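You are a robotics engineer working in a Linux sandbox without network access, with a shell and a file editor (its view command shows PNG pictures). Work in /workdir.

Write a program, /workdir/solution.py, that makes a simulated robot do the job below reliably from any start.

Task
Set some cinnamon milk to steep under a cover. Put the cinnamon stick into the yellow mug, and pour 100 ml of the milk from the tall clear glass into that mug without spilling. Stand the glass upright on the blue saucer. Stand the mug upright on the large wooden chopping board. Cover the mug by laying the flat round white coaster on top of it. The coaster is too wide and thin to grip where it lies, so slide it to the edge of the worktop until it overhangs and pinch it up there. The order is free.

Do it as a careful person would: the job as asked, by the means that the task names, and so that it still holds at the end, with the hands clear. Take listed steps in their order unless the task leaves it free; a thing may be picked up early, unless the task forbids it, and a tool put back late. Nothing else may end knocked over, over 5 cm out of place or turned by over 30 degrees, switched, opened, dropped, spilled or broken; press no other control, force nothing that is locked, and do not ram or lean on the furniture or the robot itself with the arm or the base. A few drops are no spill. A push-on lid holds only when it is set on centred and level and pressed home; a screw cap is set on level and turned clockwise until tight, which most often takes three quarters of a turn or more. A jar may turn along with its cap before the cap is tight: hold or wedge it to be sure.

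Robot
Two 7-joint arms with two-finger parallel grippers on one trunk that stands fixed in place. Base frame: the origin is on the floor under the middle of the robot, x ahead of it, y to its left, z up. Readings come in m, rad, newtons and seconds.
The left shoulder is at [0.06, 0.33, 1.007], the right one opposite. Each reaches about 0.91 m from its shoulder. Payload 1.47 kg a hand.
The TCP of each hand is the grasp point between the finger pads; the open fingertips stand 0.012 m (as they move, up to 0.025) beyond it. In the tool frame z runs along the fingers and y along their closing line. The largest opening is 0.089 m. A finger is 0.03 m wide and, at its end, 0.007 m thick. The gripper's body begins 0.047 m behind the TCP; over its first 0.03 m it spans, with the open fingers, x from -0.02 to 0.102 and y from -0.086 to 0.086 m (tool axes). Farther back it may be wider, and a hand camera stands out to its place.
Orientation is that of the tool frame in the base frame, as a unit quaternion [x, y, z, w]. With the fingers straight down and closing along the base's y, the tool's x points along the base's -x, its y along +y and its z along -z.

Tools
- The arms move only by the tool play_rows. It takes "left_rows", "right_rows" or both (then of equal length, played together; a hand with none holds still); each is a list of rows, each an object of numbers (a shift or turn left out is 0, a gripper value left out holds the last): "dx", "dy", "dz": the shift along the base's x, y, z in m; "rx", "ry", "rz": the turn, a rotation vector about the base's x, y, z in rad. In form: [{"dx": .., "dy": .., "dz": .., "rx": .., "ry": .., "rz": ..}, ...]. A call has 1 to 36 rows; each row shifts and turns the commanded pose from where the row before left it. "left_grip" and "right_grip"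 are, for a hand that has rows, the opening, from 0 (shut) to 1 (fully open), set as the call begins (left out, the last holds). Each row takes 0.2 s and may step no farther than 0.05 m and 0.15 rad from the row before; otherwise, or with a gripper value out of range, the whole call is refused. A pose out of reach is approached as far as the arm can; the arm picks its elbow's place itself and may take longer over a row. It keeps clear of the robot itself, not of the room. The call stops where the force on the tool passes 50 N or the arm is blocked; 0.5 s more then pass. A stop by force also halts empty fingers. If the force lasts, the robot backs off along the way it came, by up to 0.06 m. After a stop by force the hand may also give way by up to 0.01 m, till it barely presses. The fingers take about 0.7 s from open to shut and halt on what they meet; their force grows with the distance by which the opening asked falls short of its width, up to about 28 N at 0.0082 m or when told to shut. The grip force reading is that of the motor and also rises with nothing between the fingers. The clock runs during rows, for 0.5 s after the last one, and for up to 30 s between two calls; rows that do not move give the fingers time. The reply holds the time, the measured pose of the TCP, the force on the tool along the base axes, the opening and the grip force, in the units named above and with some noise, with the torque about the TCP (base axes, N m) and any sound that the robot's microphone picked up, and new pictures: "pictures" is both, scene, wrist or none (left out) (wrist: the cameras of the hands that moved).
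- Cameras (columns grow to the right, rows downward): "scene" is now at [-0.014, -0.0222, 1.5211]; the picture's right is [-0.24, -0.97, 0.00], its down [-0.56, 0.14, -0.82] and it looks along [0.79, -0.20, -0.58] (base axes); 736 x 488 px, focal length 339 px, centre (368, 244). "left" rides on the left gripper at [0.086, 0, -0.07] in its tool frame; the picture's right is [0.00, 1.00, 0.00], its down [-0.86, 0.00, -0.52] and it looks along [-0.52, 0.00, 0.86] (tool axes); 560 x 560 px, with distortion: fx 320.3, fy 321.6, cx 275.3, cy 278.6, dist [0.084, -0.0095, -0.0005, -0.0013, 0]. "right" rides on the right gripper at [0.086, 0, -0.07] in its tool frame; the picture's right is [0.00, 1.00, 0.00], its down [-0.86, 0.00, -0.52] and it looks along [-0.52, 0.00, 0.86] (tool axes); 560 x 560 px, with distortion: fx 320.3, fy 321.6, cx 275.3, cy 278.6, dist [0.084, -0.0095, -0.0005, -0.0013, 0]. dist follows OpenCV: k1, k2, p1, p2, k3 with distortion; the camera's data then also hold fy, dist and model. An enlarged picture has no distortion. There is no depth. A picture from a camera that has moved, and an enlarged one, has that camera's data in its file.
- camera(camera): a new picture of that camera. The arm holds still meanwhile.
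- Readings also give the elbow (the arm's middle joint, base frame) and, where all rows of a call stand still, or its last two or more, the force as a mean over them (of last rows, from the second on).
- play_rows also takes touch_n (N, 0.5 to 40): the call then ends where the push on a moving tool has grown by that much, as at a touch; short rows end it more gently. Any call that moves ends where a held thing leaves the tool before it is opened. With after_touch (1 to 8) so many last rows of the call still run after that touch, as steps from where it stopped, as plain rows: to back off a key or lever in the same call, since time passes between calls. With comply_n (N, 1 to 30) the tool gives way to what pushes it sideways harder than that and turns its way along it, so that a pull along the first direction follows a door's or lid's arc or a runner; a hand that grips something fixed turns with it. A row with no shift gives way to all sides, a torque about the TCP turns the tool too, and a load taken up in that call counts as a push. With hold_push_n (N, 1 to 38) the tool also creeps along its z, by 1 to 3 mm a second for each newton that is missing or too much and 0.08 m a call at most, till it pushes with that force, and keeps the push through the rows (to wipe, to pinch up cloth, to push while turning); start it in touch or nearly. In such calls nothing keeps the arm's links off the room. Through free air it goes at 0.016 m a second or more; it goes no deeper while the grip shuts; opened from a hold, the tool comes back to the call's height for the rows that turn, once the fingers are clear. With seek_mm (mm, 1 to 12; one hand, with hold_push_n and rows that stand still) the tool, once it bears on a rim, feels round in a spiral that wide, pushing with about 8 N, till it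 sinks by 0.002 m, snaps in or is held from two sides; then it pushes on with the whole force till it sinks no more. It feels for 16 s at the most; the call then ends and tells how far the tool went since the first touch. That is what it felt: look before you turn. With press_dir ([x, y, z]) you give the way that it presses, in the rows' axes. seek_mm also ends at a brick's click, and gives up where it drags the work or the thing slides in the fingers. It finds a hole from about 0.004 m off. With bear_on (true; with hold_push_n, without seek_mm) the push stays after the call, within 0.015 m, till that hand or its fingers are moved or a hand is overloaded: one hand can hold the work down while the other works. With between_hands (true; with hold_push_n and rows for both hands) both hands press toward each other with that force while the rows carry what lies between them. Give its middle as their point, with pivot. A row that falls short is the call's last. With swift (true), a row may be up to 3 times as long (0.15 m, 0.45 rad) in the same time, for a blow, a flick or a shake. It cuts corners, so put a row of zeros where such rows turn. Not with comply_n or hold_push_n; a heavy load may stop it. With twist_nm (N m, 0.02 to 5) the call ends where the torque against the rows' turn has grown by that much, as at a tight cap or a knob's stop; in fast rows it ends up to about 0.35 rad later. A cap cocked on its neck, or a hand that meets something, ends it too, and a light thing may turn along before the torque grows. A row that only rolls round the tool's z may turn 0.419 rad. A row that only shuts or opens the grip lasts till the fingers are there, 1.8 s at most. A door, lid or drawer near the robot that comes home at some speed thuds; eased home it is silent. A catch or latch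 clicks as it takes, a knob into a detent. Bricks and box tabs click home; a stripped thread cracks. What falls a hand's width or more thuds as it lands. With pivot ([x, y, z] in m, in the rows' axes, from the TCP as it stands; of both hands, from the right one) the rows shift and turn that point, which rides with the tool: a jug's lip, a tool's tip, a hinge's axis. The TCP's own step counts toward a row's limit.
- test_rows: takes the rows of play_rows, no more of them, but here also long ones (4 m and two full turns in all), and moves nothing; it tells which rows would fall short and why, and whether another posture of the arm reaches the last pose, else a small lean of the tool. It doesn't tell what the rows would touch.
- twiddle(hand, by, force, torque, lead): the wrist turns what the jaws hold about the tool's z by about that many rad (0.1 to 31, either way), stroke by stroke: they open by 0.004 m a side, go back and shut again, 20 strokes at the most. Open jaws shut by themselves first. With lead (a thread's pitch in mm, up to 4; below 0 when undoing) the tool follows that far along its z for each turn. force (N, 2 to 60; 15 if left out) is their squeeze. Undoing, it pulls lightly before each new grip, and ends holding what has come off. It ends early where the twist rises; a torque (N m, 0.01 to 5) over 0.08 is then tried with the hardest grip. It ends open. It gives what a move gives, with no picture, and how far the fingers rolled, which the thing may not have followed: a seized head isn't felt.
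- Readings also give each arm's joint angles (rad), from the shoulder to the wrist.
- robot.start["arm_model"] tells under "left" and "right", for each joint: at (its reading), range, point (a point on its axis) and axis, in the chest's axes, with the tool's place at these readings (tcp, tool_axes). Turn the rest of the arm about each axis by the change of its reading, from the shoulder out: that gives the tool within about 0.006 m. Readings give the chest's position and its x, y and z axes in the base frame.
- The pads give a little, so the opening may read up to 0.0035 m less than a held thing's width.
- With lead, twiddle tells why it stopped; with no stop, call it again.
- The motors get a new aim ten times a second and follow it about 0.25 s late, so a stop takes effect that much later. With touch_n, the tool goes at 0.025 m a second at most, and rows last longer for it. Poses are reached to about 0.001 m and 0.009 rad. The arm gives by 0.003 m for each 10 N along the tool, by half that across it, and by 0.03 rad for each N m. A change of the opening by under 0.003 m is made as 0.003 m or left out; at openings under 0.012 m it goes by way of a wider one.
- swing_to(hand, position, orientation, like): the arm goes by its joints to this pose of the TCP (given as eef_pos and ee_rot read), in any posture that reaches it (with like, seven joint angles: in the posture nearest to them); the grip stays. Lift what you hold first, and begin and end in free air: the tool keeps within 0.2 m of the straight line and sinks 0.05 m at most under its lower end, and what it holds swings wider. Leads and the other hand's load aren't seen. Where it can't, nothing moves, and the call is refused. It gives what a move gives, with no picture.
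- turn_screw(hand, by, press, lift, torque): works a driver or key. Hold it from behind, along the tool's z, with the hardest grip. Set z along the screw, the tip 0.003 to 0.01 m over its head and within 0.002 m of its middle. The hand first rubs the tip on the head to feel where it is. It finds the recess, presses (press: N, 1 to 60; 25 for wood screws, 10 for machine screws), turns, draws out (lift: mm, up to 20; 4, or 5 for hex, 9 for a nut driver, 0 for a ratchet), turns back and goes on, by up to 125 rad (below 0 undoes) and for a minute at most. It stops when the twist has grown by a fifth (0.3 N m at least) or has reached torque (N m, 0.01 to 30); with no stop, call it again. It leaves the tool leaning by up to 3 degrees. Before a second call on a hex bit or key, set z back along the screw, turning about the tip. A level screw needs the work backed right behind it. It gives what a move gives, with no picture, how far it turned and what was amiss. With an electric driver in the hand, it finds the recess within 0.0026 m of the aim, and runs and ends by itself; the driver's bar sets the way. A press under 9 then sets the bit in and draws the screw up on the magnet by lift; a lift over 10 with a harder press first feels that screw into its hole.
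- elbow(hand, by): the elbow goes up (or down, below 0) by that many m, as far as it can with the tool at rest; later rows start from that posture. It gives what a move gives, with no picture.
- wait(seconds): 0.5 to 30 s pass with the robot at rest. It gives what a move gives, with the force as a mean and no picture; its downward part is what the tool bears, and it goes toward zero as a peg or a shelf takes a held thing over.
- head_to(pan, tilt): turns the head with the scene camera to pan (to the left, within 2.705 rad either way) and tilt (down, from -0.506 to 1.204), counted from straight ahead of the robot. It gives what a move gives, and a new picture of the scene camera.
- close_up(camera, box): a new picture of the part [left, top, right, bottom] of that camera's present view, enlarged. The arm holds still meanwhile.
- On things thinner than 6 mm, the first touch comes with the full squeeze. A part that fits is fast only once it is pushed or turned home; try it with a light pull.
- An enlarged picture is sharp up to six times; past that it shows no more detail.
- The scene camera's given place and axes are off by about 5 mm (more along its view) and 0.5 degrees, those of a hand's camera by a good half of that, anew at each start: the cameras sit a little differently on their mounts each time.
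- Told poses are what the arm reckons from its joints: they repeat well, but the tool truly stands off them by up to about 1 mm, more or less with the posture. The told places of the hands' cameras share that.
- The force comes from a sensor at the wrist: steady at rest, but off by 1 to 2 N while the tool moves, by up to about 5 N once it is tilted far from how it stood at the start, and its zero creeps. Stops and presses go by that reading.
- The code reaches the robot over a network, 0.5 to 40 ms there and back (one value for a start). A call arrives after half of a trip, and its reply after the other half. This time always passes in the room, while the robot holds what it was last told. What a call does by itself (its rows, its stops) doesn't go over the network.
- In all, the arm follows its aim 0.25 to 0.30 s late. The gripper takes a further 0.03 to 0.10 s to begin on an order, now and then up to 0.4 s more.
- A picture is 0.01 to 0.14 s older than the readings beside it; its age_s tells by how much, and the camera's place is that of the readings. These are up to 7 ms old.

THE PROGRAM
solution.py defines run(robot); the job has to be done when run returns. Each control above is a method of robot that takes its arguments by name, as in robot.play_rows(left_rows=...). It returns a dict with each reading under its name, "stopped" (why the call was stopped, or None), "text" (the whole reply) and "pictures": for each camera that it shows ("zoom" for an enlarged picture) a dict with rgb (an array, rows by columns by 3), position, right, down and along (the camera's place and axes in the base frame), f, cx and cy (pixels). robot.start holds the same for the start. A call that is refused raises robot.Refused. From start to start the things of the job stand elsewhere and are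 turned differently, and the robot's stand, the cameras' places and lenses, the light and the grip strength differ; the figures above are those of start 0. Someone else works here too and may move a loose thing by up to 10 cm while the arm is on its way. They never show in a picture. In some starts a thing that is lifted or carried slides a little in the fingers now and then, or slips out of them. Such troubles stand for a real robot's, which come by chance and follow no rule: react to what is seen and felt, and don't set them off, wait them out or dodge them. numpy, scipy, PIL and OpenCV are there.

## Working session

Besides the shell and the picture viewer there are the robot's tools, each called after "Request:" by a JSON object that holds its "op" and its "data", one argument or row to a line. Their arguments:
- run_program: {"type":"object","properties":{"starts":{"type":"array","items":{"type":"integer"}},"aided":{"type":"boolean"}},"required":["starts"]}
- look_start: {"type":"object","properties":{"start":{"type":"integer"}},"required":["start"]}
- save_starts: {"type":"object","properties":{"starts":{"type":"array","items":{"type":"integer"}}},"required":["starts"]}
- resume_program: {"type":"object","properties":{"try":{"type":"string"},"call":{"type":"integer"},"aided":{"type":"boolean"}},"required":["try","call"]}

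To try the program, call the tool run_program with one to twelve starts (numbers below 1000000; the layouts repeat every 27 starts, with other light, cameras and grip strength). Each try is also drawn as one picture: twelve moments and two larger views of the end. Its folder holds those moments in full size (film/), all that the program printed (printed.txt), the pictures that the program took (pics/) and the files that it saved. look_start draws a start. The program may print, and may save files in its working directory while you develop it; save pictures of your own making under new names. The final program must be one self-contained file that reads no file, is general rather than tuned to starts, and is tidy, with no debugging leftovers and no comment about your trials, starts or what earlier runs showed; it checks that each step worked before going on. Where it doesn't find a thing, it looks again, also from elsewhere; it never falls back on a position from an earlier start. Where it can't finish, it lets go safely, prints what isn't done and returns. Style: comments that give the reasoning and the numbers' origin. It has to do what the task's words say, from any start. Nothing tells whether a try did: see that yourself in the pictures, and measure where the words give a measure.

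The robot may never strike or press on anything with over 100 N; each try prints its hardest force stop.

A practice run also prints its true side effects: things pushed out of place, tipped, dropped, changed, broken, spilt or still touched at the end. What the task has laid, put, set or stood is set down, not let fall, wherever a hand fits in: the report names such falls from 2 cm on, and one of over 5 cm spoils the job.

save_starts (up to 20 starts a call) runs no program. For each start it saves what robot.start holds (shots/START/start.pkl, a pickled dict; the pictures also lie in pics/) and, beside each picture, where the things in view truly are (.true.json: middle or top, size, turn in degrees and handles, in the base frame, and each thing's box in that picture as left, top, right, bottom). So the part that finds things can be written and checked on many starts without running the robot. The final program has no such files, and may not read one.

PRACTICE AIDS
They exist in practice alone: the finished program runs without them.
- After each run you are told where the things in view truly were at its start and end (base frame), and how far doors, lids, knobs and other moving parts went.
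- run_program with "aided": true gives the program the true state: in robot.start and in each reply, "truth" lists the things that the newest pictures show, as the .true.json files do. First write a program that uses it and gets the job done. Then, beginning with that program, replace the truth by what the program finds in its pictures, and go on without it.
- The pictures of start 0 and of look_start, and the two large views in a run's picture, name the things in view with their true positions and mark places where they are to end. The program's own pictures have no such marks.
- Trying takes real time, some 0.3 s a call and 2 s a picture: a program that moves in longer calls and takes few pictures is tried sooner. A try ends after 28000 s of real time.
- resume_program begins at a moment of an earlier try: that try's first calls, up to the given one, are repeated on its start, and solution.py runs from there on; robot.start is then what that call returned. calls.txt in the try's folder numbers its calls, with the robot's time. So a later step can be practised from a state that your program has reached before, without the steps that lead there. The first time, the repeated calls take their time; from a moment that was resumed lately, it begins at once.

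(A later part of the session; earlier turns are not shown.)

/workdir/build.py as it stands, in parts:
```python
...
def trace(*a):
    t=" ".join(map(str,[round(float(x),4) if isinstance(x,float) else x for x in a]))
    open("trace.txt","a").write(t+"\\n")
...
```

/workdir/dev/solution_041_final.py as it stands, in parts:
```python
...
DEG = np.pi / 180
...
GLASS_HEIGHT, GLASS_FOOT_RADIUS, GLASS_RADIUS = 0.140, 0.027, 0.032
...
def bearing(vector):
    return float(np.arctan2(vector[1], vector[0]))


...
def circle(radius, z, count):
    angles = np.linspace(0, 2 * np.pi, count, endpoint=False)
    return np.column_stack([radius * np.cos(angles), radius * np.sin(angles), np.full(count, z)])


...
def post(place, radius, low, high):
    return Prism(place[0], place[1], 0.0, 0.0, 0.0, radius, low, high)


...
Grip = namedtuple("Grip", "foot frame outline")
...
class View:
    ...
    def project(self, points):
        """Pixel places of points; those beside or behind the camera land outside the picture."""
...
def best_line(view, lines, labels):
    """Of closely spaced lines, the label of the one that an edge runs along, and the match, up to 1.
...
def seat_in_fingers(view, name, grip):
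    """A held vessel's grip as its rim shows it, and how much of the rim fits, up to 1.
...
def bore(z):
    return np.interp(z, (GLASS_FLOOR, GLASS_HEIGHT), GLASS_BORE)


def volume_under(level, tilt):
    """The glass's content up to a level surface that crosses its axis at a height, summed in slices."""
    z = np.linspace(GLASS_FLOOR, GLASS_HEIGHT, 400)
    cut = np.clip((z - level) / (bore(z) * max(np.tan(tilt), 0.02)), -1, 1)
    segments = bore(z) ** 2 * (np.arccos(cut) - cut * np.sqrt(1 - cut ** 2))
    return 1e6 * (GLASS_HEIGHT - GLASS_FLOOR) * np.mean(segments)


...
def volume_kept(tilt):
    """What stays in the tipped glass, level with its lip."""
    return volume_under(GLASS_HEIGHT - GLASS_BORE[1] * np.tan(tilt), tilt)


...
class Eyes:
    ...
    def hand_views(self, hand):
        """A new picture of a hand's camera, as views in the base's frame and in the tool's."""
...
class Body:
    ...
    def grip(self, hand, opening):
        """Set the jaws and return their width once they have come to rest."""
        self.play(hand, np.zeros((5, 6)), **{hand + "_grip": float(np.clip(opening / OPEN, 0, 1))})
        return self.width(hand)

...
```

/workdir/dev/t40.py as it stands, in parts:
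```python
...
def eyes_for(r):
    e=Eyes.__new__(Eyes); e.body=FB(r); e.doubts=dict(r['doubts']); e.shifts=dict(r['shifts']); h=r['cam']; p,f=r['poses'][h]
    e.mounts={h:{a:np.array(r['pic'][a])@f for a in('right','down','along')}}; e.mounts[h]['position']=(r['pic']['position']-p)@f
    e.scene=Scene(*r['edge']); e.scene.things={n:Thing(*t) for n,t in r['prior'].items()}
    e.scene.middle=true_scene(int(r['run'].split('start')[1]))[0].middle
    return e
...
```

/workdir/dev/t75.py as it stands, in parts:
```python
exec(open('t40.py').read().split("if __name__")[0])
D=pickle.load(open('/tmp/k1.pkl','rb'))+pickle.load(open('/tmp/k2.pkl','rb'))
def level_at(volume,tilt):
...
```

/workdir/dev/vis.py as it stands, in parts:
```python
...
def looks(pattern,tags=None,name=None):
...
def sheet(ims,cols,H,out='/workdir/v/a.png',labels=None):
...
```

Request:
{"op": "run_program", "data": {
  "starts": [172,173,174,175,176,177,178,179,180,181,182,183],
  "aided": true
}}

```text
start 172: the program ran to its end; ended at 386 s after 197 calls; force stops 0; side effects: none; picture: runs/043_start172/film.png
truly, at the start (base frame, m): cinnamon stick middle [0.635, 0.372, 0.915], turned 96.0 degrees; yellow mug middle [0.763, 0.338, 0.956], turned 45.0 degrees; tall glass middle [0.559, 0.665, 0.98], turned -82.0 degrees; saucer middle [0.323, 0.462, 0.919], turned -65.0 degrees; large chopping board top [0.919, 0.092, 0.928], turned 45.0 degrees; coaster middle [0.614, 0.185, 0.913], turned 49.0 degrees
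truly, at the end (base frame, m): yellow mug middle [0.829, 0.066, 0.974], turned 20.0 degrees; tall glass middle [0.327, 0.464, 0.986], turned -143.0 degrees; saucer middle [0.323, 0.462, 0.919], turned -65.0 degrees; large chopping board top [0.919, 0.092, 0.928], turned 45.0 degrees; coaster middle [0.811, 0.057, 1.024], turned 2.0 degrees
truly, parts that move: island top drawer slides from 0 (shut) to 430 (open) mm: 0 at the start, 0 to 0 on the way, 0 at the end; island cupboard door turns from 0 (shut) to 105 (open) degrees: 0 at the start, 0 to 0 on the way, 0 at the end
Done: 106 ml of milk steep under the coaster.

start 173: the program ran to its end; ended at 356 s after 184 calls; force stops 0; side effects: none; picture: runs/043_start173/film.png
truly, at the start (base frame, m): cinnamon stick middle [0.586, 0.539, 0.915], turned -116.0 degrees; yellow mug middle [0.779, 0.2, 0.956], turned 0.0 degrees; tall glass middle [0.686, 0.559, 0.98], turned 54.0 degrees; saucer middle [0.531, 0.359, 0.919], turned -2.0 degrees; large chopping board top [0.715, -0.085, 0.928], turned 0.0 degrees; coaster middle [0.631, 0.193, 0.913], turned 82.0 degrees
truly, at the end (base frame, m): yellow mug middle [0.632, -0.037, 0.974], turned -19.0 degrees; tall glass middle [0.53, 0.355, 0.986], turned -8.0 degrees; saucer middle [0.531, 0.359, 0.919], turned -2.0 degrees; large chopping board top [0.715, -0.085, 0.928], turned 0.0 degrees; coaster middle [0.614, -0.031, 1.024], turned 70.0 degrees
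truly, parts that move: island top drawer slides from 0 (shut) to 430 (open) mm: 0 at the start, 0 to 0 on the way, 0 at the end; island cupboard door turns from 0 (shut) to 105 (open) degrees: 0 at the start, 0 to 0 on the way, 0 at the end
Done: 100 ml of milk steep under the coaster.

start 174: the program ran to its end; ended at 560 s after 290 calls; force stops 0; side effects: none; picture: runs/043_start174/film.png
truly, at the start (base frame, m): cinnamon stick middle [0.52, 0.458, 0.915], turned 104.0 degrees; yellow mug middle [0.763, 0.338, 0.956], turned 45.0 degrees; tall glass middle [0.465, 0.608, 0.98], turned 101.0 degrees; saucer middle [0.327, 0.476, 0.919], turned -159.0 degrees; large chopping board top [0.919, 0.092, 0.928], turned 45.0 degrees; coaster middle [0.639, 0.168, 0.913], turned 33.0 degrees
truly, at the end (base frame, m): cinnamon stick middle [0.83, 0.038, 0.974], turned -109.0 degrees; yellow mug middle [0.83, 0.067, 0.974], turned 48.0 degrees; tall glass middle [0.329, 0.474, 0.986], turned 68.0 degrees; saucer middle [0.327, 0.476, 0.919], turned -159.0 degrees; coaster middle [0.815, 0.053, 1.024], turned 4.0 degrees
truly, parts that move: island top drawer slides from 0 (shut) to 430 (open) mm: 0 at the start, 0 to 0 on the way, 0 at the end; island cupboard door turns from 0 (shut) to 105 (open) degrees: 0 at the start, 0 to 0 on the way, 0 at the end
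Trouble: the glass has slid in the fingers.
Done: 104 ml of milk steep under the coaster.

start 175: the program ran to its end; ended at 465 s after 245 calls; force stops 0; side effects: none; picture: runs/043_start175/film.png
truly, at the start (base frame, m): cinnamon stick middle [0.681, 0.236, 0.915], turned -73.0 degrees; yellow mug middle [0.779, 0.2, 0.956], turned 0.0 degrees; tall glass middle [0.715, 0.612, 0.98], turned -10.0 degrees; saucer middle [0.536, 0.549, 0.919], turned -63.0 degrees; large chopping board top [0.715, -0.085, 0.928], turned 0.0 degrees; coaster middle [0.56, 0.182, 0.913], turned -74.0 degrees
truly, at the end (base frame, m): yellow mug middle [0.627, -0.048, 0.974], turned -39.0 degrees; tall glass middle [0.54, 0.546, 0.986], turned -75.0 degrees; saucer middle [0.536, 0.549, 0.919], turned -63.0 degrees; coaster middle [0.612, -0.033, 1.024], turned -100.0 degrees
truly, parts that move: island top drawer slides from 0 (shut) to 430 (open) mm: 0 at the start, 0 to 0 on the way, 0 at the end; island cupboard door turns from 0 (shut) to 105 (open) degrees: 0 at the start, 0 to 0 on the way, 0 at the end
Trouble: the right arm has no clear way on from where it is.
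Done: 103 ml of milk steep under the coaster.

start 176: the program ran to its end; ended at 437 s after 231 calls; force stops 0; side effects: none; picture: runs/043_start176/film.png
truly, at the start (base frame, m): cinnamon stick middle [0.551, 0.562, 0.915], turned -6.0 degrees; yellow mug middle [0.779, 0.25, 0.956], turned 0.0 degrees; tall glass middle [0.709, 0.491, 0.98], turned -23.0 degrees; saucer middle [0.601, 0.683, 0.919], turned 17.0 degrees; large chopping board top [0.715, -0.035, 0.928], turned 0.0 degrees; coaster middle [0.62, 0.255, 0.913], turned 164.0 degrees
truly, at the end (base frame, m): yellow mug middle [0.635, 0.003, 0.974], turned -36.0 degrees; tall glass middle [0.602, 0.681, 0.986], turned 11.0 degrees; saucer middle [0.601, 0.683, 0.919], turned 18.0 degrees; coaster middle [0.618, 0.015, 1.024], turned 151.0 degrees
truly, parts that move: island top drawer slides from 0 (shut) to 430 (open) mm: 0 at the start, 0 to 0 on the way, 0 at the end; island cupboard door turns from 0 (shut) to 105 (open) degrees: 0 at the start, 0 to 0 on the way, 0 at the end
Trouble: the glass has slid in the fingers.
Done: 107 ml of milk steep under the coaster.

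start 177: the program ran to its end; ended at 506 s after 270 calls; force stops 0; side effects: none; picture: runs/043_start177/film.png
truly, at the start (base frame, m): cinnamon stick middle [0.737, 0.481, 0.915], turned -139.0 degrees; yellow mug middle [0.724, 0.273, 0.956], turned 73.0 degrees; tall glass middle [0.66, 0.592, 0.98], turned -92.0 degrees; saucer middle [0.576, 0.442, 0.919], turned 69.0 degrees; large chopping board top [0.715, -0.035, 0.928], turned 0.0 degrees; coaster middle [0.53, 0.237, 0.913], turned -79.0 degrees
truly, at the end (base frame, m): yellow mug middle [0.622, 0.033, 0.974], turned 71.0 degrees; tall glass middle [0.572, 0.438, 0.986], turned -134.0 degrees; saucer middle [0.576, 0.442, 0.919], turned 69.0 degrees; coaster middle [0.61, 0.022, 1.024], turned -98.0 degrees
truly, parts that move: island top drawer slides from 0 (shut) to 430 (open) mm: 0 at the start, 0 to 0 on the way, 0 at the end; island cupboard door turns from 0 (shut) to 105 (open) degrees: 0 at the start, 0 to 0 on the way, 0 at the end
Trouble: the right arm has no clear way on from where it is.
Trouble: the glass has slid in the fingers.
Done: 106 ml of milk steep under the coaster.

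start 178: the program ran to its end; ended at 516 s after 281 calls; force stops 0; side effects: none; picture: runs/043_start178/film.png
truly, at the start (base frame, m): cinnamon stick middle [0.736, 0.354, 0.915], turned 6.0 degrees; yellow mug middle [0.779, 0.25, 0.956], turned 0.0 degrees; tall glass middle [0.596, 0.473, 0.98], turned 102.0 degrees; saucer middle [0.676, 0.643, 0.919], turned -163.0 degrees; large chopping board top [0.715, -0.035, 0.928], turned 0.0 degrees; coaster middle [0.539, 0.23, 0.913], turned 15.0 degrees
truly, at the end (base frame, m): yellow mug middle [0.625, 0.009, 0.974], turned -47.0 degrees; tall glass middle [0.677, 0.644, 0.986], turned 112.0 degrees; saucer middle [0.676, 0.643, 0.919], turned -163.0 degrees; coaster middle [0.611, 0.023, 1.024], turned -1.0 degrees
truly, parts that move: island top drawer slides from 0 (shut) to 430 (open) mm: 0 at the start, 0 to 0 on the way, 0 at the end; island cupboard door turns from 0 (shut) to 105 (open) degrees: 0 at the start, 0 to 0 on the way, 0 at the end
Trouble: the jaws shut to 0.000 m, which is not the stick.
Done: 102 ml of milk steep under the coaster.

start 179: the program ran to its end; ended at 454 s after 235 calls; force stops 0; side effects: none; picture: runs/043_start179/film.png
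truly, at the start (base frame, m): cinnamon stick middle [0.55, 0.416, 0.915], turned 147.0 degrees; yellow mug middle [0.763, 0.338, 0.956], turned 45.0 degrees; tall glass middle [0.521, 0.665, 0.98], turned 120.0 degrees; saucer middle [0.39, 0.377, 0.919], turned -46.0 degrees; large chopping board top [0.919, 0.092, 0.928], turned 45.0 degrees; coaster middle [0.596, 0.21, 0.913], turned -73.0 degrees
truly, at the end (base frame, m): yellow mug middle [0.835, 0.063, 0.974], turned 1.0 degrees; tall glass middle [0.39, 0.374, 0.986], turned 70.0 degrees; saucer middle [0.39, 0.377, 0.919], turned -46.0 degrees; large chopping board top [0.919, 0.092, 0.928], turned 45.0 degrees; coaster middle [0.81, 0.062, 1.024], turned -107.0 degrees
truly, parts that move: island top drawer slides from 0 (shut) to 430 (open) mm: 0 at the start, 0 to 0 on the way, 0 at the end; island cupboard door turns from 0 (shut) to 105 (open) degrees: 0 at the start, 0 to 0 on the way, 0 at the end
Trouble: the jaws shut to 0.000 m, which is not the stick.
Done: 102 ml of milk steep under the coaster.

start 180: the program ran to its end; ended at 392 s after 211 calls; force stops 0; side effects: none; picture: runs/043_start180/film.png
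truly, at the start (base frame, m): cinnamon stick middle [0.724, -0.02, 0.915], turned -152.0 degrees; yellow mug middle [0.73, -0.331, 0.956], turned -81.0 degrees; tall glass middle [0.713, -0.16, 0.98], turned 20.0 degrees; saucer middle [0.56, -0.009, 0.919], turned 117.0 degrees; large chopping board top [0.715, -0.585, 0.928], turned 0.0 degrees; coaster middle [0.582, -0.274, 0.913], turned 6.0 degrees
truly, at the end (base frame, m): yellow mug middle [0.646, -0.598, 0.974], turned -114.0 degrees; tall glass middle [0.558, -0.011, 0.986], turned 15.0 degrees; saucer middle [0.56, -0.009, 0.919], turned 117.0 degrees; large chopping board top [0.715, -0.585, 0.928], turned 0.0 degrees; coaster middle [0.656, -0.578, 1.024], turned -16.0 degrees
truly, parts that move: island top drawer slides from 0 (shut) to 430 (open) mm: 0 at the start, 0 to 0 on the way, 0 at the end
Done: 99 ml of milk steep under the coaster.

start 181: the program ran to its end; ended at 442 s after 238 calls; force stops 0; side effects: none; picture: runs/043_start181/film.png
truly, at the start (base frame, m): cinnamon stick middle [0.677, 0.446, 0.915], turned -91.0 degrees; yellow mug middle [0.726, 0.274, 0.956], turned -103.0 degrees; tall glass middle [0.617, 0.465, 0.98], turned -112.0 degrees; saucer middle [0.614, 0.627, 0.919], turned -109.0 degrees; large chopping board top [0.715, -0.035, 0.928], turned 0.0 degrees; coaster middle [0.553, 0.232, 0.913], turned -152.0 degrees
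truly, at the end (base frame, m): yellow mug middle [0.598, 0.021, 0.974], turned 171.0 degrees; tall glass middle [0.614, 0.622, 0.986], turned -146.0 degrees; saucer middle [0.614, 0.627, 0.919], turned -109.0 degrees; coaster middle [0.613, 0.019, 1.024], turned 142.0 degrees
truly, parts that move: island top drawer slides from 0 (shut) to 430 (open) mm: 0 at the start, 0 to 0 on the way, 0 at the end; island cupboard door turns from 0 (shut) to 105 (open) degrees: 0 at the start, 0 to 0 on the way, 0 at the end
Trouble: the glass has slid in the fingers.
Done: 107 ml of milk steep under the coaster.

start 182: the program ran to its end; ended at 409 s after 213 calls; force stops 0; side effects: none; picture: runs/043_start182/film.png
truly, at the start (base frame, m): cinnamon stick middle [0.56, 0.326, 0.915], turned -172.0 degrees; yellow mug middle [0.779, 0.2, 0.956], turned 0.0 degrees; tall glass middle [0.696, 0.549, 0.98], turned -180.0 degrees; saucer middle [0.555, 0.484, 0.919], turned -51.0 degrees; large chopping board top [0.715, -0.085, 0.928], turned 0.0 degrees; coaster middle [0.613, 0.187, 0.913], turned -144.0 degrees
truly, at the end (base frame, m): yellow mug middle [0.631, -0.033, 0.974], turned -12.0 degrees; tall glass middle [0.555, 0.482, 0.986], turned 118.0 degrees; saucer middle [0.555, 0.484, 0.919], turned -51.0 degrees; coaster middle [0.609, -0.027, 1.024], turned -155.0 degrees
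truly, parts that move: island top drawer slides from 0 (shut) to 430 (open) mm: 0 at the start, 0 to 0 on the way, 0 at the end; island cupboard door turns from 0 (shut) to 105 (open) degrees: 0 at the start, 0 to 0 on the way, 0 at the end
Done: 98 ml of milk steep under the coaster.

start 183: the program ran to its end; ended at 716 s after 375 calls; force stops 0; side effects: none; picture: runs/043_start183/film.png
truly, at the start (base frame, m): cinnamon stick middle [0.535, -0.081, 0.915], turned -32.0 degrees; yellow mug middle [0.779, -0.3, 0.956], turned 0.0 degrees; tall glass middle [0.631, -0.097, 0.98], turned -19.0 degrees; saucer middle [0.701, 0.116, 0.919], turned 94.0 degrees; large chopping board top [0.715, -0.585, 0.928], turned 0.0 degrees; coaster middle [0.601, -0.281, 0.913], turned -120.0 degrees
truly, at the end (base frame, m): yellow mug middle [0.672, -0.595, 0.974], turned -31.0 degrees; tall glass middle [0.699, 0.119, 0.986], turned 23.0 degrees; saucer middle [0.701, 0.116, 0.919], turned 94.0 degrees; large chopping board top [0.715, -0.585, 0.928], turned 0.0 degrees; coaster middle [0.657, -0.584, 1.024], turned -176.0 degrees
truly, parts that move: island top drawer slides from 0 (shut) to 430 (open) mm: 0 at the start, 0 to 0 on the way, 0 at the end
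Trouble: the mug has slid in the fingers.
Trouble: the glass has slid in the fingers.
Done: 103 ml of milk steep under the coaster.
```

```bash
cd /workdir/dev; export OMP_NUM_THREADS=1; cat > t81.py <<'EOF'
exec(open('vis.py').read())
import re
def load(f):
    o=[]
    with open(f,'rb') as h:
        while True:
            try: o.append(pickle.load(h))
            except EOFError: return o
if __name__=='__main__':
  for d in sorted(glob.glob('/workdir/runs/'+sys.argv[1]+'_start*'))[:int(sys.argv[2])]:
    print(d)
    for r in load(d+'/tilts.pkl'):
        t=r['truth']
        print(r['tag'],r['time'],round(r['told']/DEG,2),t and (t['tilt'],t['centre'],t['foot_top_z'],t['yaw']),r['force'],r['torque'],r['width'],r['ff'])
EOF
python t81.py 043 1
```

```text
/workdir/runs/043_start172
pre 185.8 43.56 (44, [0.833, 0.137, 1.041], [0.96, 1.122], -153.0) [-0.1, -0.2, -3.7] [0.02, 0.02, 0.04] 0.0588 25.7
pre 187.0 45.07 (46, [0.833, 0.137, 1.039], [0.959, 1.12], -153.0) [-0.2, 0.3, -3.3] [-0.02, 0.04, 0.0] 0.0588 26.0
pre 187.9 45.85 (47, [0.834, 0.137, 1.041], [0.96, 1.121], -154.0) [-0.1, 0.2, -3.6] [-0.03, 0.04, 0.0] 0.0588 26.0
pre 189.1 47.77 (49, [0.832, 0.138, 1.04], [0.96, 1.119], -155.0) [-0.1, 0.2, -3.9] [-0.04, 0.01, 0.0] 0.0588 25.9
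pre 190.0 48.87 (50, [0.834, 0.139, 1.04], [0.962, 1.119], -155.0) [0.0, 0.3, -3.7] [-0.04, 0.03, -0.01] 0.0588 25.6
pre 191.2 50.2 (51, [0.833, 0.139, 1.04], [0.962, 1.118], -157.0) [0.0, -0.2, -3.8] [0.0, 0.03, 0.04] 0.0588 26.2
pre 192.1 51.9 (53, [0.833, 0.139, 1.041], [0.963, 1.118], -157.0) [0.0, 0.5, -3.7] [-0.07, 0.04, -0.03] 0.0588 26.3
pre 193.3 52.98 (54, [0.834, 0.14, 1.04], [0.963, 1.117], -158.0) [-0.2, 0.1, -3.5] [-0.01, 0.04, 0.01] 0.0588 26.0
knee 193.3 52.98 (54, [0.834, 0.14, 1.04], [0.963, 1.117], -158.0) [-0.2, 0.1, -3.5] [-0.01, 0.04, 0.01] 0.0588 26.0
near 200.9 75.02 (76, [0.833, 0.141, 1.053], [0.993, 1.113], -178.0) [-0.3, 0.0, -3.0] [-0.03, 0.0, 0.0] 0.0588 25.7
end0 202.1 75.52 (76, [0.834, 0.14, 1.054], [0.994, 1.113], -178.0) [-0.5, 0.0, -2.7] [-0.02, -0.01, 0.01] 0.0588 25.6
end 203.6 75.52 (76, [0.834, 0.14, 1.053], [0.994, 1.113], -178.0) [-0.5, 0.0, -2.6] [-0.01, 0.0, 0.01] 0.0588 26.2
end 205.1 75.52 (76, [0.834, 0.14, 1.053], [0.994, 1.113], -178.0) [-0.5, 0.0, -2.6] [-0.02, -0.02, 0.02] 0.0588 24.9
end 206.6 75.52 (76, [0.834, 0.14, 1.053], [0.994, 1.113], -178.0) [-0.5, 0.0, -2.6] [-0.01, -0.01, 0.01] 0.0588 25.6
end 208.1 75.52 (76, [0.834, 0.14, 1.053], [0.994, 1.113], -178.0) [-0.5, 0.0, -2.7] [-0.02, -0.01, 0.01] 0.0588 25.8
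post 209.7 73.65 (74, [0.834, 0.141, 1.051], [0.99, 1.112], -176.0) [-0.1, 0.1, -2.7] [-0.04, 0.02, 0.0] 0.0588 25.5
post 210.8 72.29 (73, [0.834, 0.141, 1.052], [0.989, 1.114], -175.0) [0.0, 0.0, -2.6] [-0.02, 0.04, 0.01] 0.0588 25.5
post 212.3 70.83 (72, [0.835, 0.141, 1.05], [0.986, 1.114], -173.0) [0.1, -0.1, -3.1] [-0.02, 0.0, 0.01] 0.0588 25.7
post 213.4 69.77 (70, [0.834, 0.141, 1.049], [0.984, 1.113], -172.0) [-0.3, 0.3, -2.6] [-0.05, 0.0, -0.02] 0.0588 26.0
post 214.6 68.17 (69, [0.834, 0.142, 1.048], [0.982, 1.114], -170.0) [-0.2, 0.0, -3.1] [-0.03, -0.03, 0.02] 0.0588 25.9
post 216.0 66.64 (67, [0.834, 0.142, 1.048], [0.98, 1.115], -169.0) [0.0, 0.6, -2.7] [-0.08, 0.02, -0.05] 0.0588 26.2
post 217.1 65.23 (66, [0.834, 0.141, 1.047], [0.978, 1.115], -168.0) [-0.4, 0.0, -2.9] [-0.03, -0.04, 0.01] 0.0588 25.5
post 218.3 64.12 (65, [0.835, 0.142, 1.046], [0.976, 1.115], -167.0) [-0.1, 0.4, -2.8] [-0.07, 0.01, -0.03] 0.0588 25.8
```

```bash
cd /workdir/dev; export OMP_NUM_THREADS=1; cat > t82.py <<'EOF'
exec(open('t81.py').read().split("if __name__")[0])
def offset(rs):
    # grid posterior using tilt and height span roundings
    ds=np.arange(-8,8,0.01); ll=np.zeros_like(ds)
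    for r in rs:
        t=r['truth']
        if not t: continue
        a=r['told']/DEG+ds
        ll+=-np.maximum(np.abs(a-t['tilt'])-0.5,0)**2/(2*0.05**2)
    w=np.exp(ll-ll.max()); m=(w*ds).sum()/w.sum(); return m,ll.max()
rows=[]
for d in sorted(glob.glob('/workdir/runs/'+sys.argv[1]+'_start*')):
    R=load(d+'/tilts.pkl'); tr=open(d+'/trace.txt').read()
    groups=[];
    for r in R:
        if r['tag']=='pre' and (not groups or groups[-1][-1]['tag']!='pre' or r['time']-groups[-1][-1]['time']>10): groups.append([])
        groups[-1].append(r)
    groups=[g for g in groups if any(r['tag']=='end' for r in g)]
    for g,m in zip(groups,re.finditer(r'^tilt (\S+) (\S+) keep (\S+) slant (\S+)',tr,re.M)):
        end,act,keep,slant=map(float,m.groups()); after=tr[m.end():]
        V1=[float(a) for a,b in re.findall(r'^gauge (\S+) (\S+)',after,re.M) if float(b)>.48][0]
        s=re.findall(r'seat glass \S+ \[(.*?)\] (\S+)',after)[2]
        pre=offset([r for r in g if r['tag']=='pre']); post=offset([r for r in g if r['tag'] in('post','end')])
        mx=max(r['told'] for r in g)/DEG
        true=mx+post[0]; model=volume_kept(true*DEG)
        rows.append((keep-V1,mx-end,pre[0],post[0],true,V1,V1-model,slant))
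        print(d[-3:],np.round(rows[-1],2),np.round([pre[1],post[1]],1),s)
a=np.array(rows); print(a.mean(0),a.std(0)); print(np.corrcoef(a.T)[0])
EOF
python t82.py 043
```

```text
172 [  6.25  -0.45   0.83   0.7   76.22  65.13   3.23 -45.  ] [0. 0.] ('-0.0003  0.     -0.0003', '0.0')
173 [  0.39  -0.07  -0.5   -0.64  80.14  32.86  -1.54 -28.  ] [0. 0.] ('-0.0002 -0.0001  0.0001', '0.0')
174 [-29.75   0.16  -0.17  -3.47  73.55  93.7   11.23 -45.  ] [0. 0.] (' 0.0075  0.0003 -0.    ', '3.9198')
174 [  4.05  -0.28   0.36   0.33  76.91  59.89   3.1  -45.  ] [0. 0.] ('-0. -0.  0.', '0.0')
175 [  3.07  -0.02   0.19   0.12  74.96  77.72   6.27 -28.  ] [-0.  0.] ('-0.0003 -0.0001  0.    ', '0.0')
176 [  6.77   0.26   0.28   0.15  81.06  27.91  -0.67 -28.  ] [0. 0.] (' 0.     -0.0001  0.0002', '0.0')
177 [ 5.91 -0.02  0.37  0.27 79.18 41.5   0.75 45.  ] [0. 0.] ('-0.0004 -0.0001 -0.0003', '0.0')
178 [  2.36  -0.02   0.38   0.2   77.02  61.68   5.71 -28.  ] [0. 0.] ('-0.0002 -0.0001  0.0001', '0.0')
179 [  1.58   0.2    0.09  -0.18  74.76  80.17   7.14 -45.  ] [0. 0.] ('-0.0004 -0.     -0.0003', '0.0')
180 [ -0.8   -0.18  -0.27  -2.44  75.72  52.77 -12.86 -28.  ] [    0.  -5452.1] ('0.0088 0.0007 0.001 ', '4.7606')
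181 [  6.55  -0.33   0.13  -0.28  76.19  57.86  -4.23 -28.  ] [0. 0.] ('-0.0005 -0.     -0.    ', '0.0')
182 [ -1.98   0.18  -0.12  -0.25  80.71  35.76   4.97 -28.  ] [-0.  0.] ('-0.0003  0.      0.    ', '0.0')
183 [ -9.97  -0.01  -0.27  -1.65  73.09  91.61   5.55 -28.  ] [0. 0.] ('-0.0004 -0.0007  0.0001', '0.0')
183 [  3.18   0.06  -0.32  -0.44  74.38  78.47   2.52 -28.  ] [0. 0.] ('-0.0001 -0.0001 -0.0001', '0.0')
[ -0.1724  -0.0368   0.0694  -0.5409  76.7054  61.2157   2.2267 -27.6429] [ 9.2411  0.2017  0.3498  1.1371  2.5331 20.6291  5.6593 21.5195]
[ 1.     -0.3456  0.4484  0.8576  0.4503 -0.5363 -0.4472  0.2644]
```

```bash
cd /workdir/dev; export OMP_NUM_THREADS=1; cat t75.py | tail -12; cat > t83.py <<'EOF'
exec(open('t81.py').read().split("if __name__")[0])
ims=[];lab=[]
for s in sys.argv[1:]:
    d='043_start'+s; R=load('/workdir/runs/'+d+'/tilts.pkl'); P=list(looks(d))
    pics=[r['pic'] for r in R if r['pic']][:3]
    k=max(i for i,p in enumerate(P[:pics[0]-1]) if p['tag']=='seat')
    for i in [k]+[p-1 for p in pics]: ims.append(P[i]['pic']['rgb']); lab.append(P[i]['id'])
sheet(ims,4,450,labels=lab)
EOF
python t83.py 172 173 181 182
```

```text
    up=r['poses'][r['cam']][1][2]
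    dl,match,line,nom,told=tilt_seen(near,grip,up,d['V0'])
    err=d['keep']-d['V1']
    rows.append((dl/DEG,match,err,d['act']-d['end'],np.linalg.norm(d['slid']),told/DEG,d['V0'],d['keep'],d['slant'],d['slid'][0]))
    print(r['id'],np.round(rows[-1],3))
    im=np.ascontiguousarray(near.rgb.astype(np.uint8))
    for L_,col in ((line,(255,0,0)),(nom,(0,0,255))):
        for p in near.project(L_[::4]): cv2.circle(im,tuple(int(x) for x in p),1,col,-1)
    ims.append(im[60:400,110:450]); lab.append(r['id'])
  sheet(ims[::4][:20],5,340,labels=lab[::4])
  a=np.array(rows); np.save('/tmp/k.npy',a); k=(a[:,4]<0.002)&(a[:,6]>110)
  X=np.c_[np.ones(k.sum()),a[k,0],a[k,3]]; c=np.linalg.lstsq(X,a[k,2],rcond=None)[0]; print(k.sum(),c,a[k,2].std(),(a[k,2]-X@c).std(),a[k,0].mean(),a[k,0].std())
```

View /workdir/v/a.png

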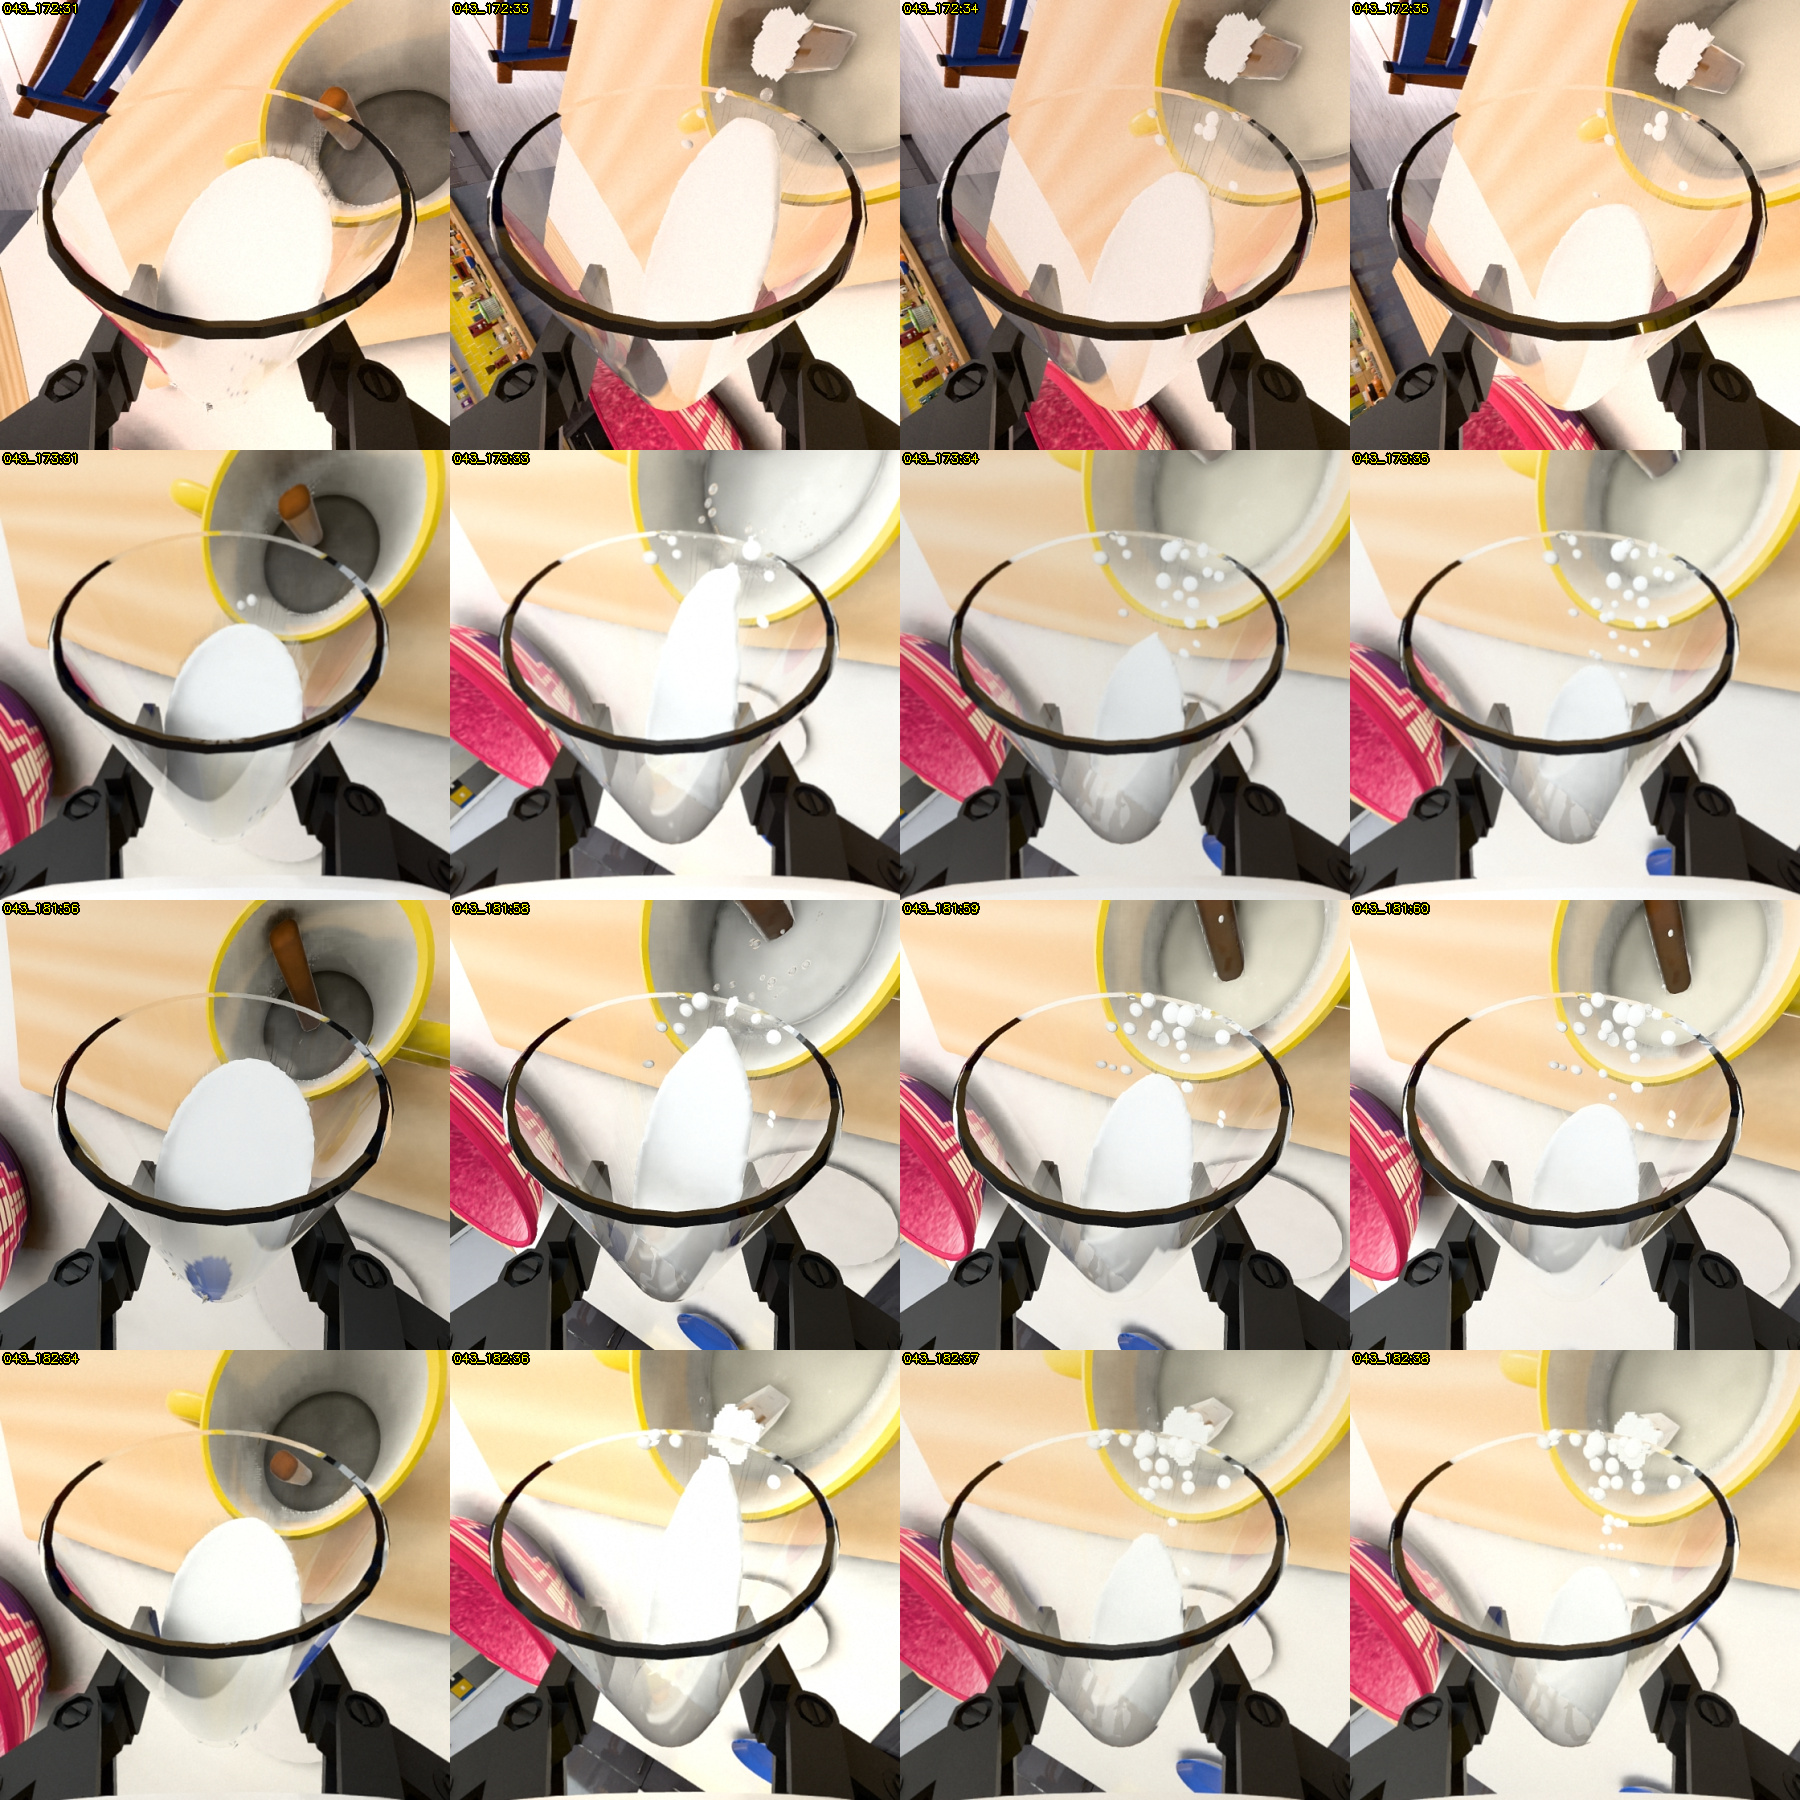

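```bash
cd /workdir/dev; export OMP_NUM_THREADS=1; cat > t84.py <<'EOF'
exec(open('t75.py').read().split("if __name__")[0].replace("D=pickle","#D="))
exec(open('t81.py').read().split("if __name__")[0].split("import re")[1])
exec(open('t82.py').read().split("rows=[]")[0].split("[0])\n",1)[1])
def vol_seen(view,grip,up,tilt_off,volume,half=35):
    up=up@grip.frame; t=np.arccos(up[2])+tilt_off; toward=bearing(-up)
    angles=toward+np.linspace(-half,half,60)*DEG
    vols=np.maximum(volume+np.arange(-25,25,0.25),3)
    ls=np.interp(vols,vols[::11],[level_at(v,t) for v in vols[::11]])
    lines=[]
    for l in ls:
        z=np.full(len(angles),l)
        for _ in range(6): z=l+np.interp(z,(-1,1),(0.025-1.01*0.005/0.13,0.025+0.99*0.005/0.13))*np.tan(t)*np.cos(angles-toward)
        lines.append(np.column_stack([bore(z)*np.cos(angles),bore(z)*np.sin(angles),z]))
    lines=np.array(lines)@grip.frame.T+grip.foot
    found,match=best_line(view,lines[:,None],vols)
    return found,match,lines[np.argmin(np.abs(vols-found))],lines[100]
def level_at(volume,tilt):
    levels=np.linspace(-0.2,GLASS_HEIGHT,120)
    return float(np.interp(volume,[volume_under(l,tilt) for l in levels],levels))
ims=[];lab=[];rows=[]
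for d in sorted(glob.glob('/workdir/runs/043_start*')):
    R=load(d+'/tilts.pkl'); tr=open(d+'/trace.txt').read(); P=list(looks(d.split('/')[-1]))
    groups=[]
    for r in R:
        if r['tag']=='pre' and (not groups or groups[-1][-1]['tag']!='pre' or r['time']-groups[-1][-1]['time']>10): groups.append([])
        groups[-1].append(r)
    groups=[g for g in groups if any(r['tag']=='end' for r in g)]
    for g,m in zip(groups,re.finditer(r'^tilt (\S+) (\S+) keep (\S+) slant (\S+)',tr,re.M)):
        V1=[float(a) for a,b in re.findall(r'^gauge (\S+) (\S+)',tr[m.end():],re.M) if float(b)>.48][0]; V0=g[0]['milk']
        pre=offset([r for r in g if r['tag']=='pre'])[0]; post=offset([r for r in g if r['tag'] in('post','end')])[0]
        if abs(pre-post)>0.6: continue
        pics=[r['pic'] for r in g if r['pic']]; k=max(i for i,p in enumerate(P[:pics[0]-1]) if p['tag']=='seat')
        row=[pre,V0,V1]
        for i,off,V in ((k,pre,V0),(pics[1]-1,post,V1),(pics[2]-1,post,V1),(pics[2],post,V1)):
            r=P[i]; e=eyes_for(r); view,near=e.hand_views(r['cam']); g0=Grip(*g[0]['grip']); grip,share=seat_in_fingers(near,'glass',g0)
            v,match,line,nom=vol_seen(near,grip,r['poses'][r['cam']][1][2],off*DEG,V); row+=[v-V,match]
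            im=np.ascontiguousarray(near.rgb.astype(np.uint8))
            for L_,col in ((line,(255,0,0)),(nom,(0,0,255))):
                for p in near.project(L_[::4]): cv2.circle(im,tuple(int(x) for x in p),1,col,-1)
            ims.append(im[110:410,130:430]); lab.append(r['id'])
        print(d[-3:],np.round(row,2)); rows.append(row)
sheet(ims[:24],6,300,labels=lab)
a=np.array(rows); print(a.mean(0),a.std(0))
EOF
python t84.py
```

```text
Traceback (most recent call last):
  File "/workdir/dev/t84.py", line 1, in <module>
    exec(open('t75.py').read().split("if __name__")[0].replace("D=pickle","#D="))
    ~~~~^^^^^^^^^^^^^^^^^^^^^^^^^^^^^^^^^^^^^^^^^^^^^^^^^^^^^^^^^^^^^^^^^^^^^^^^^
  File "<string>", line 1
    exec(open('t40.py').read().split("
                                     ^
SyntaxError: unterminated string literal (detected at line 1)
```

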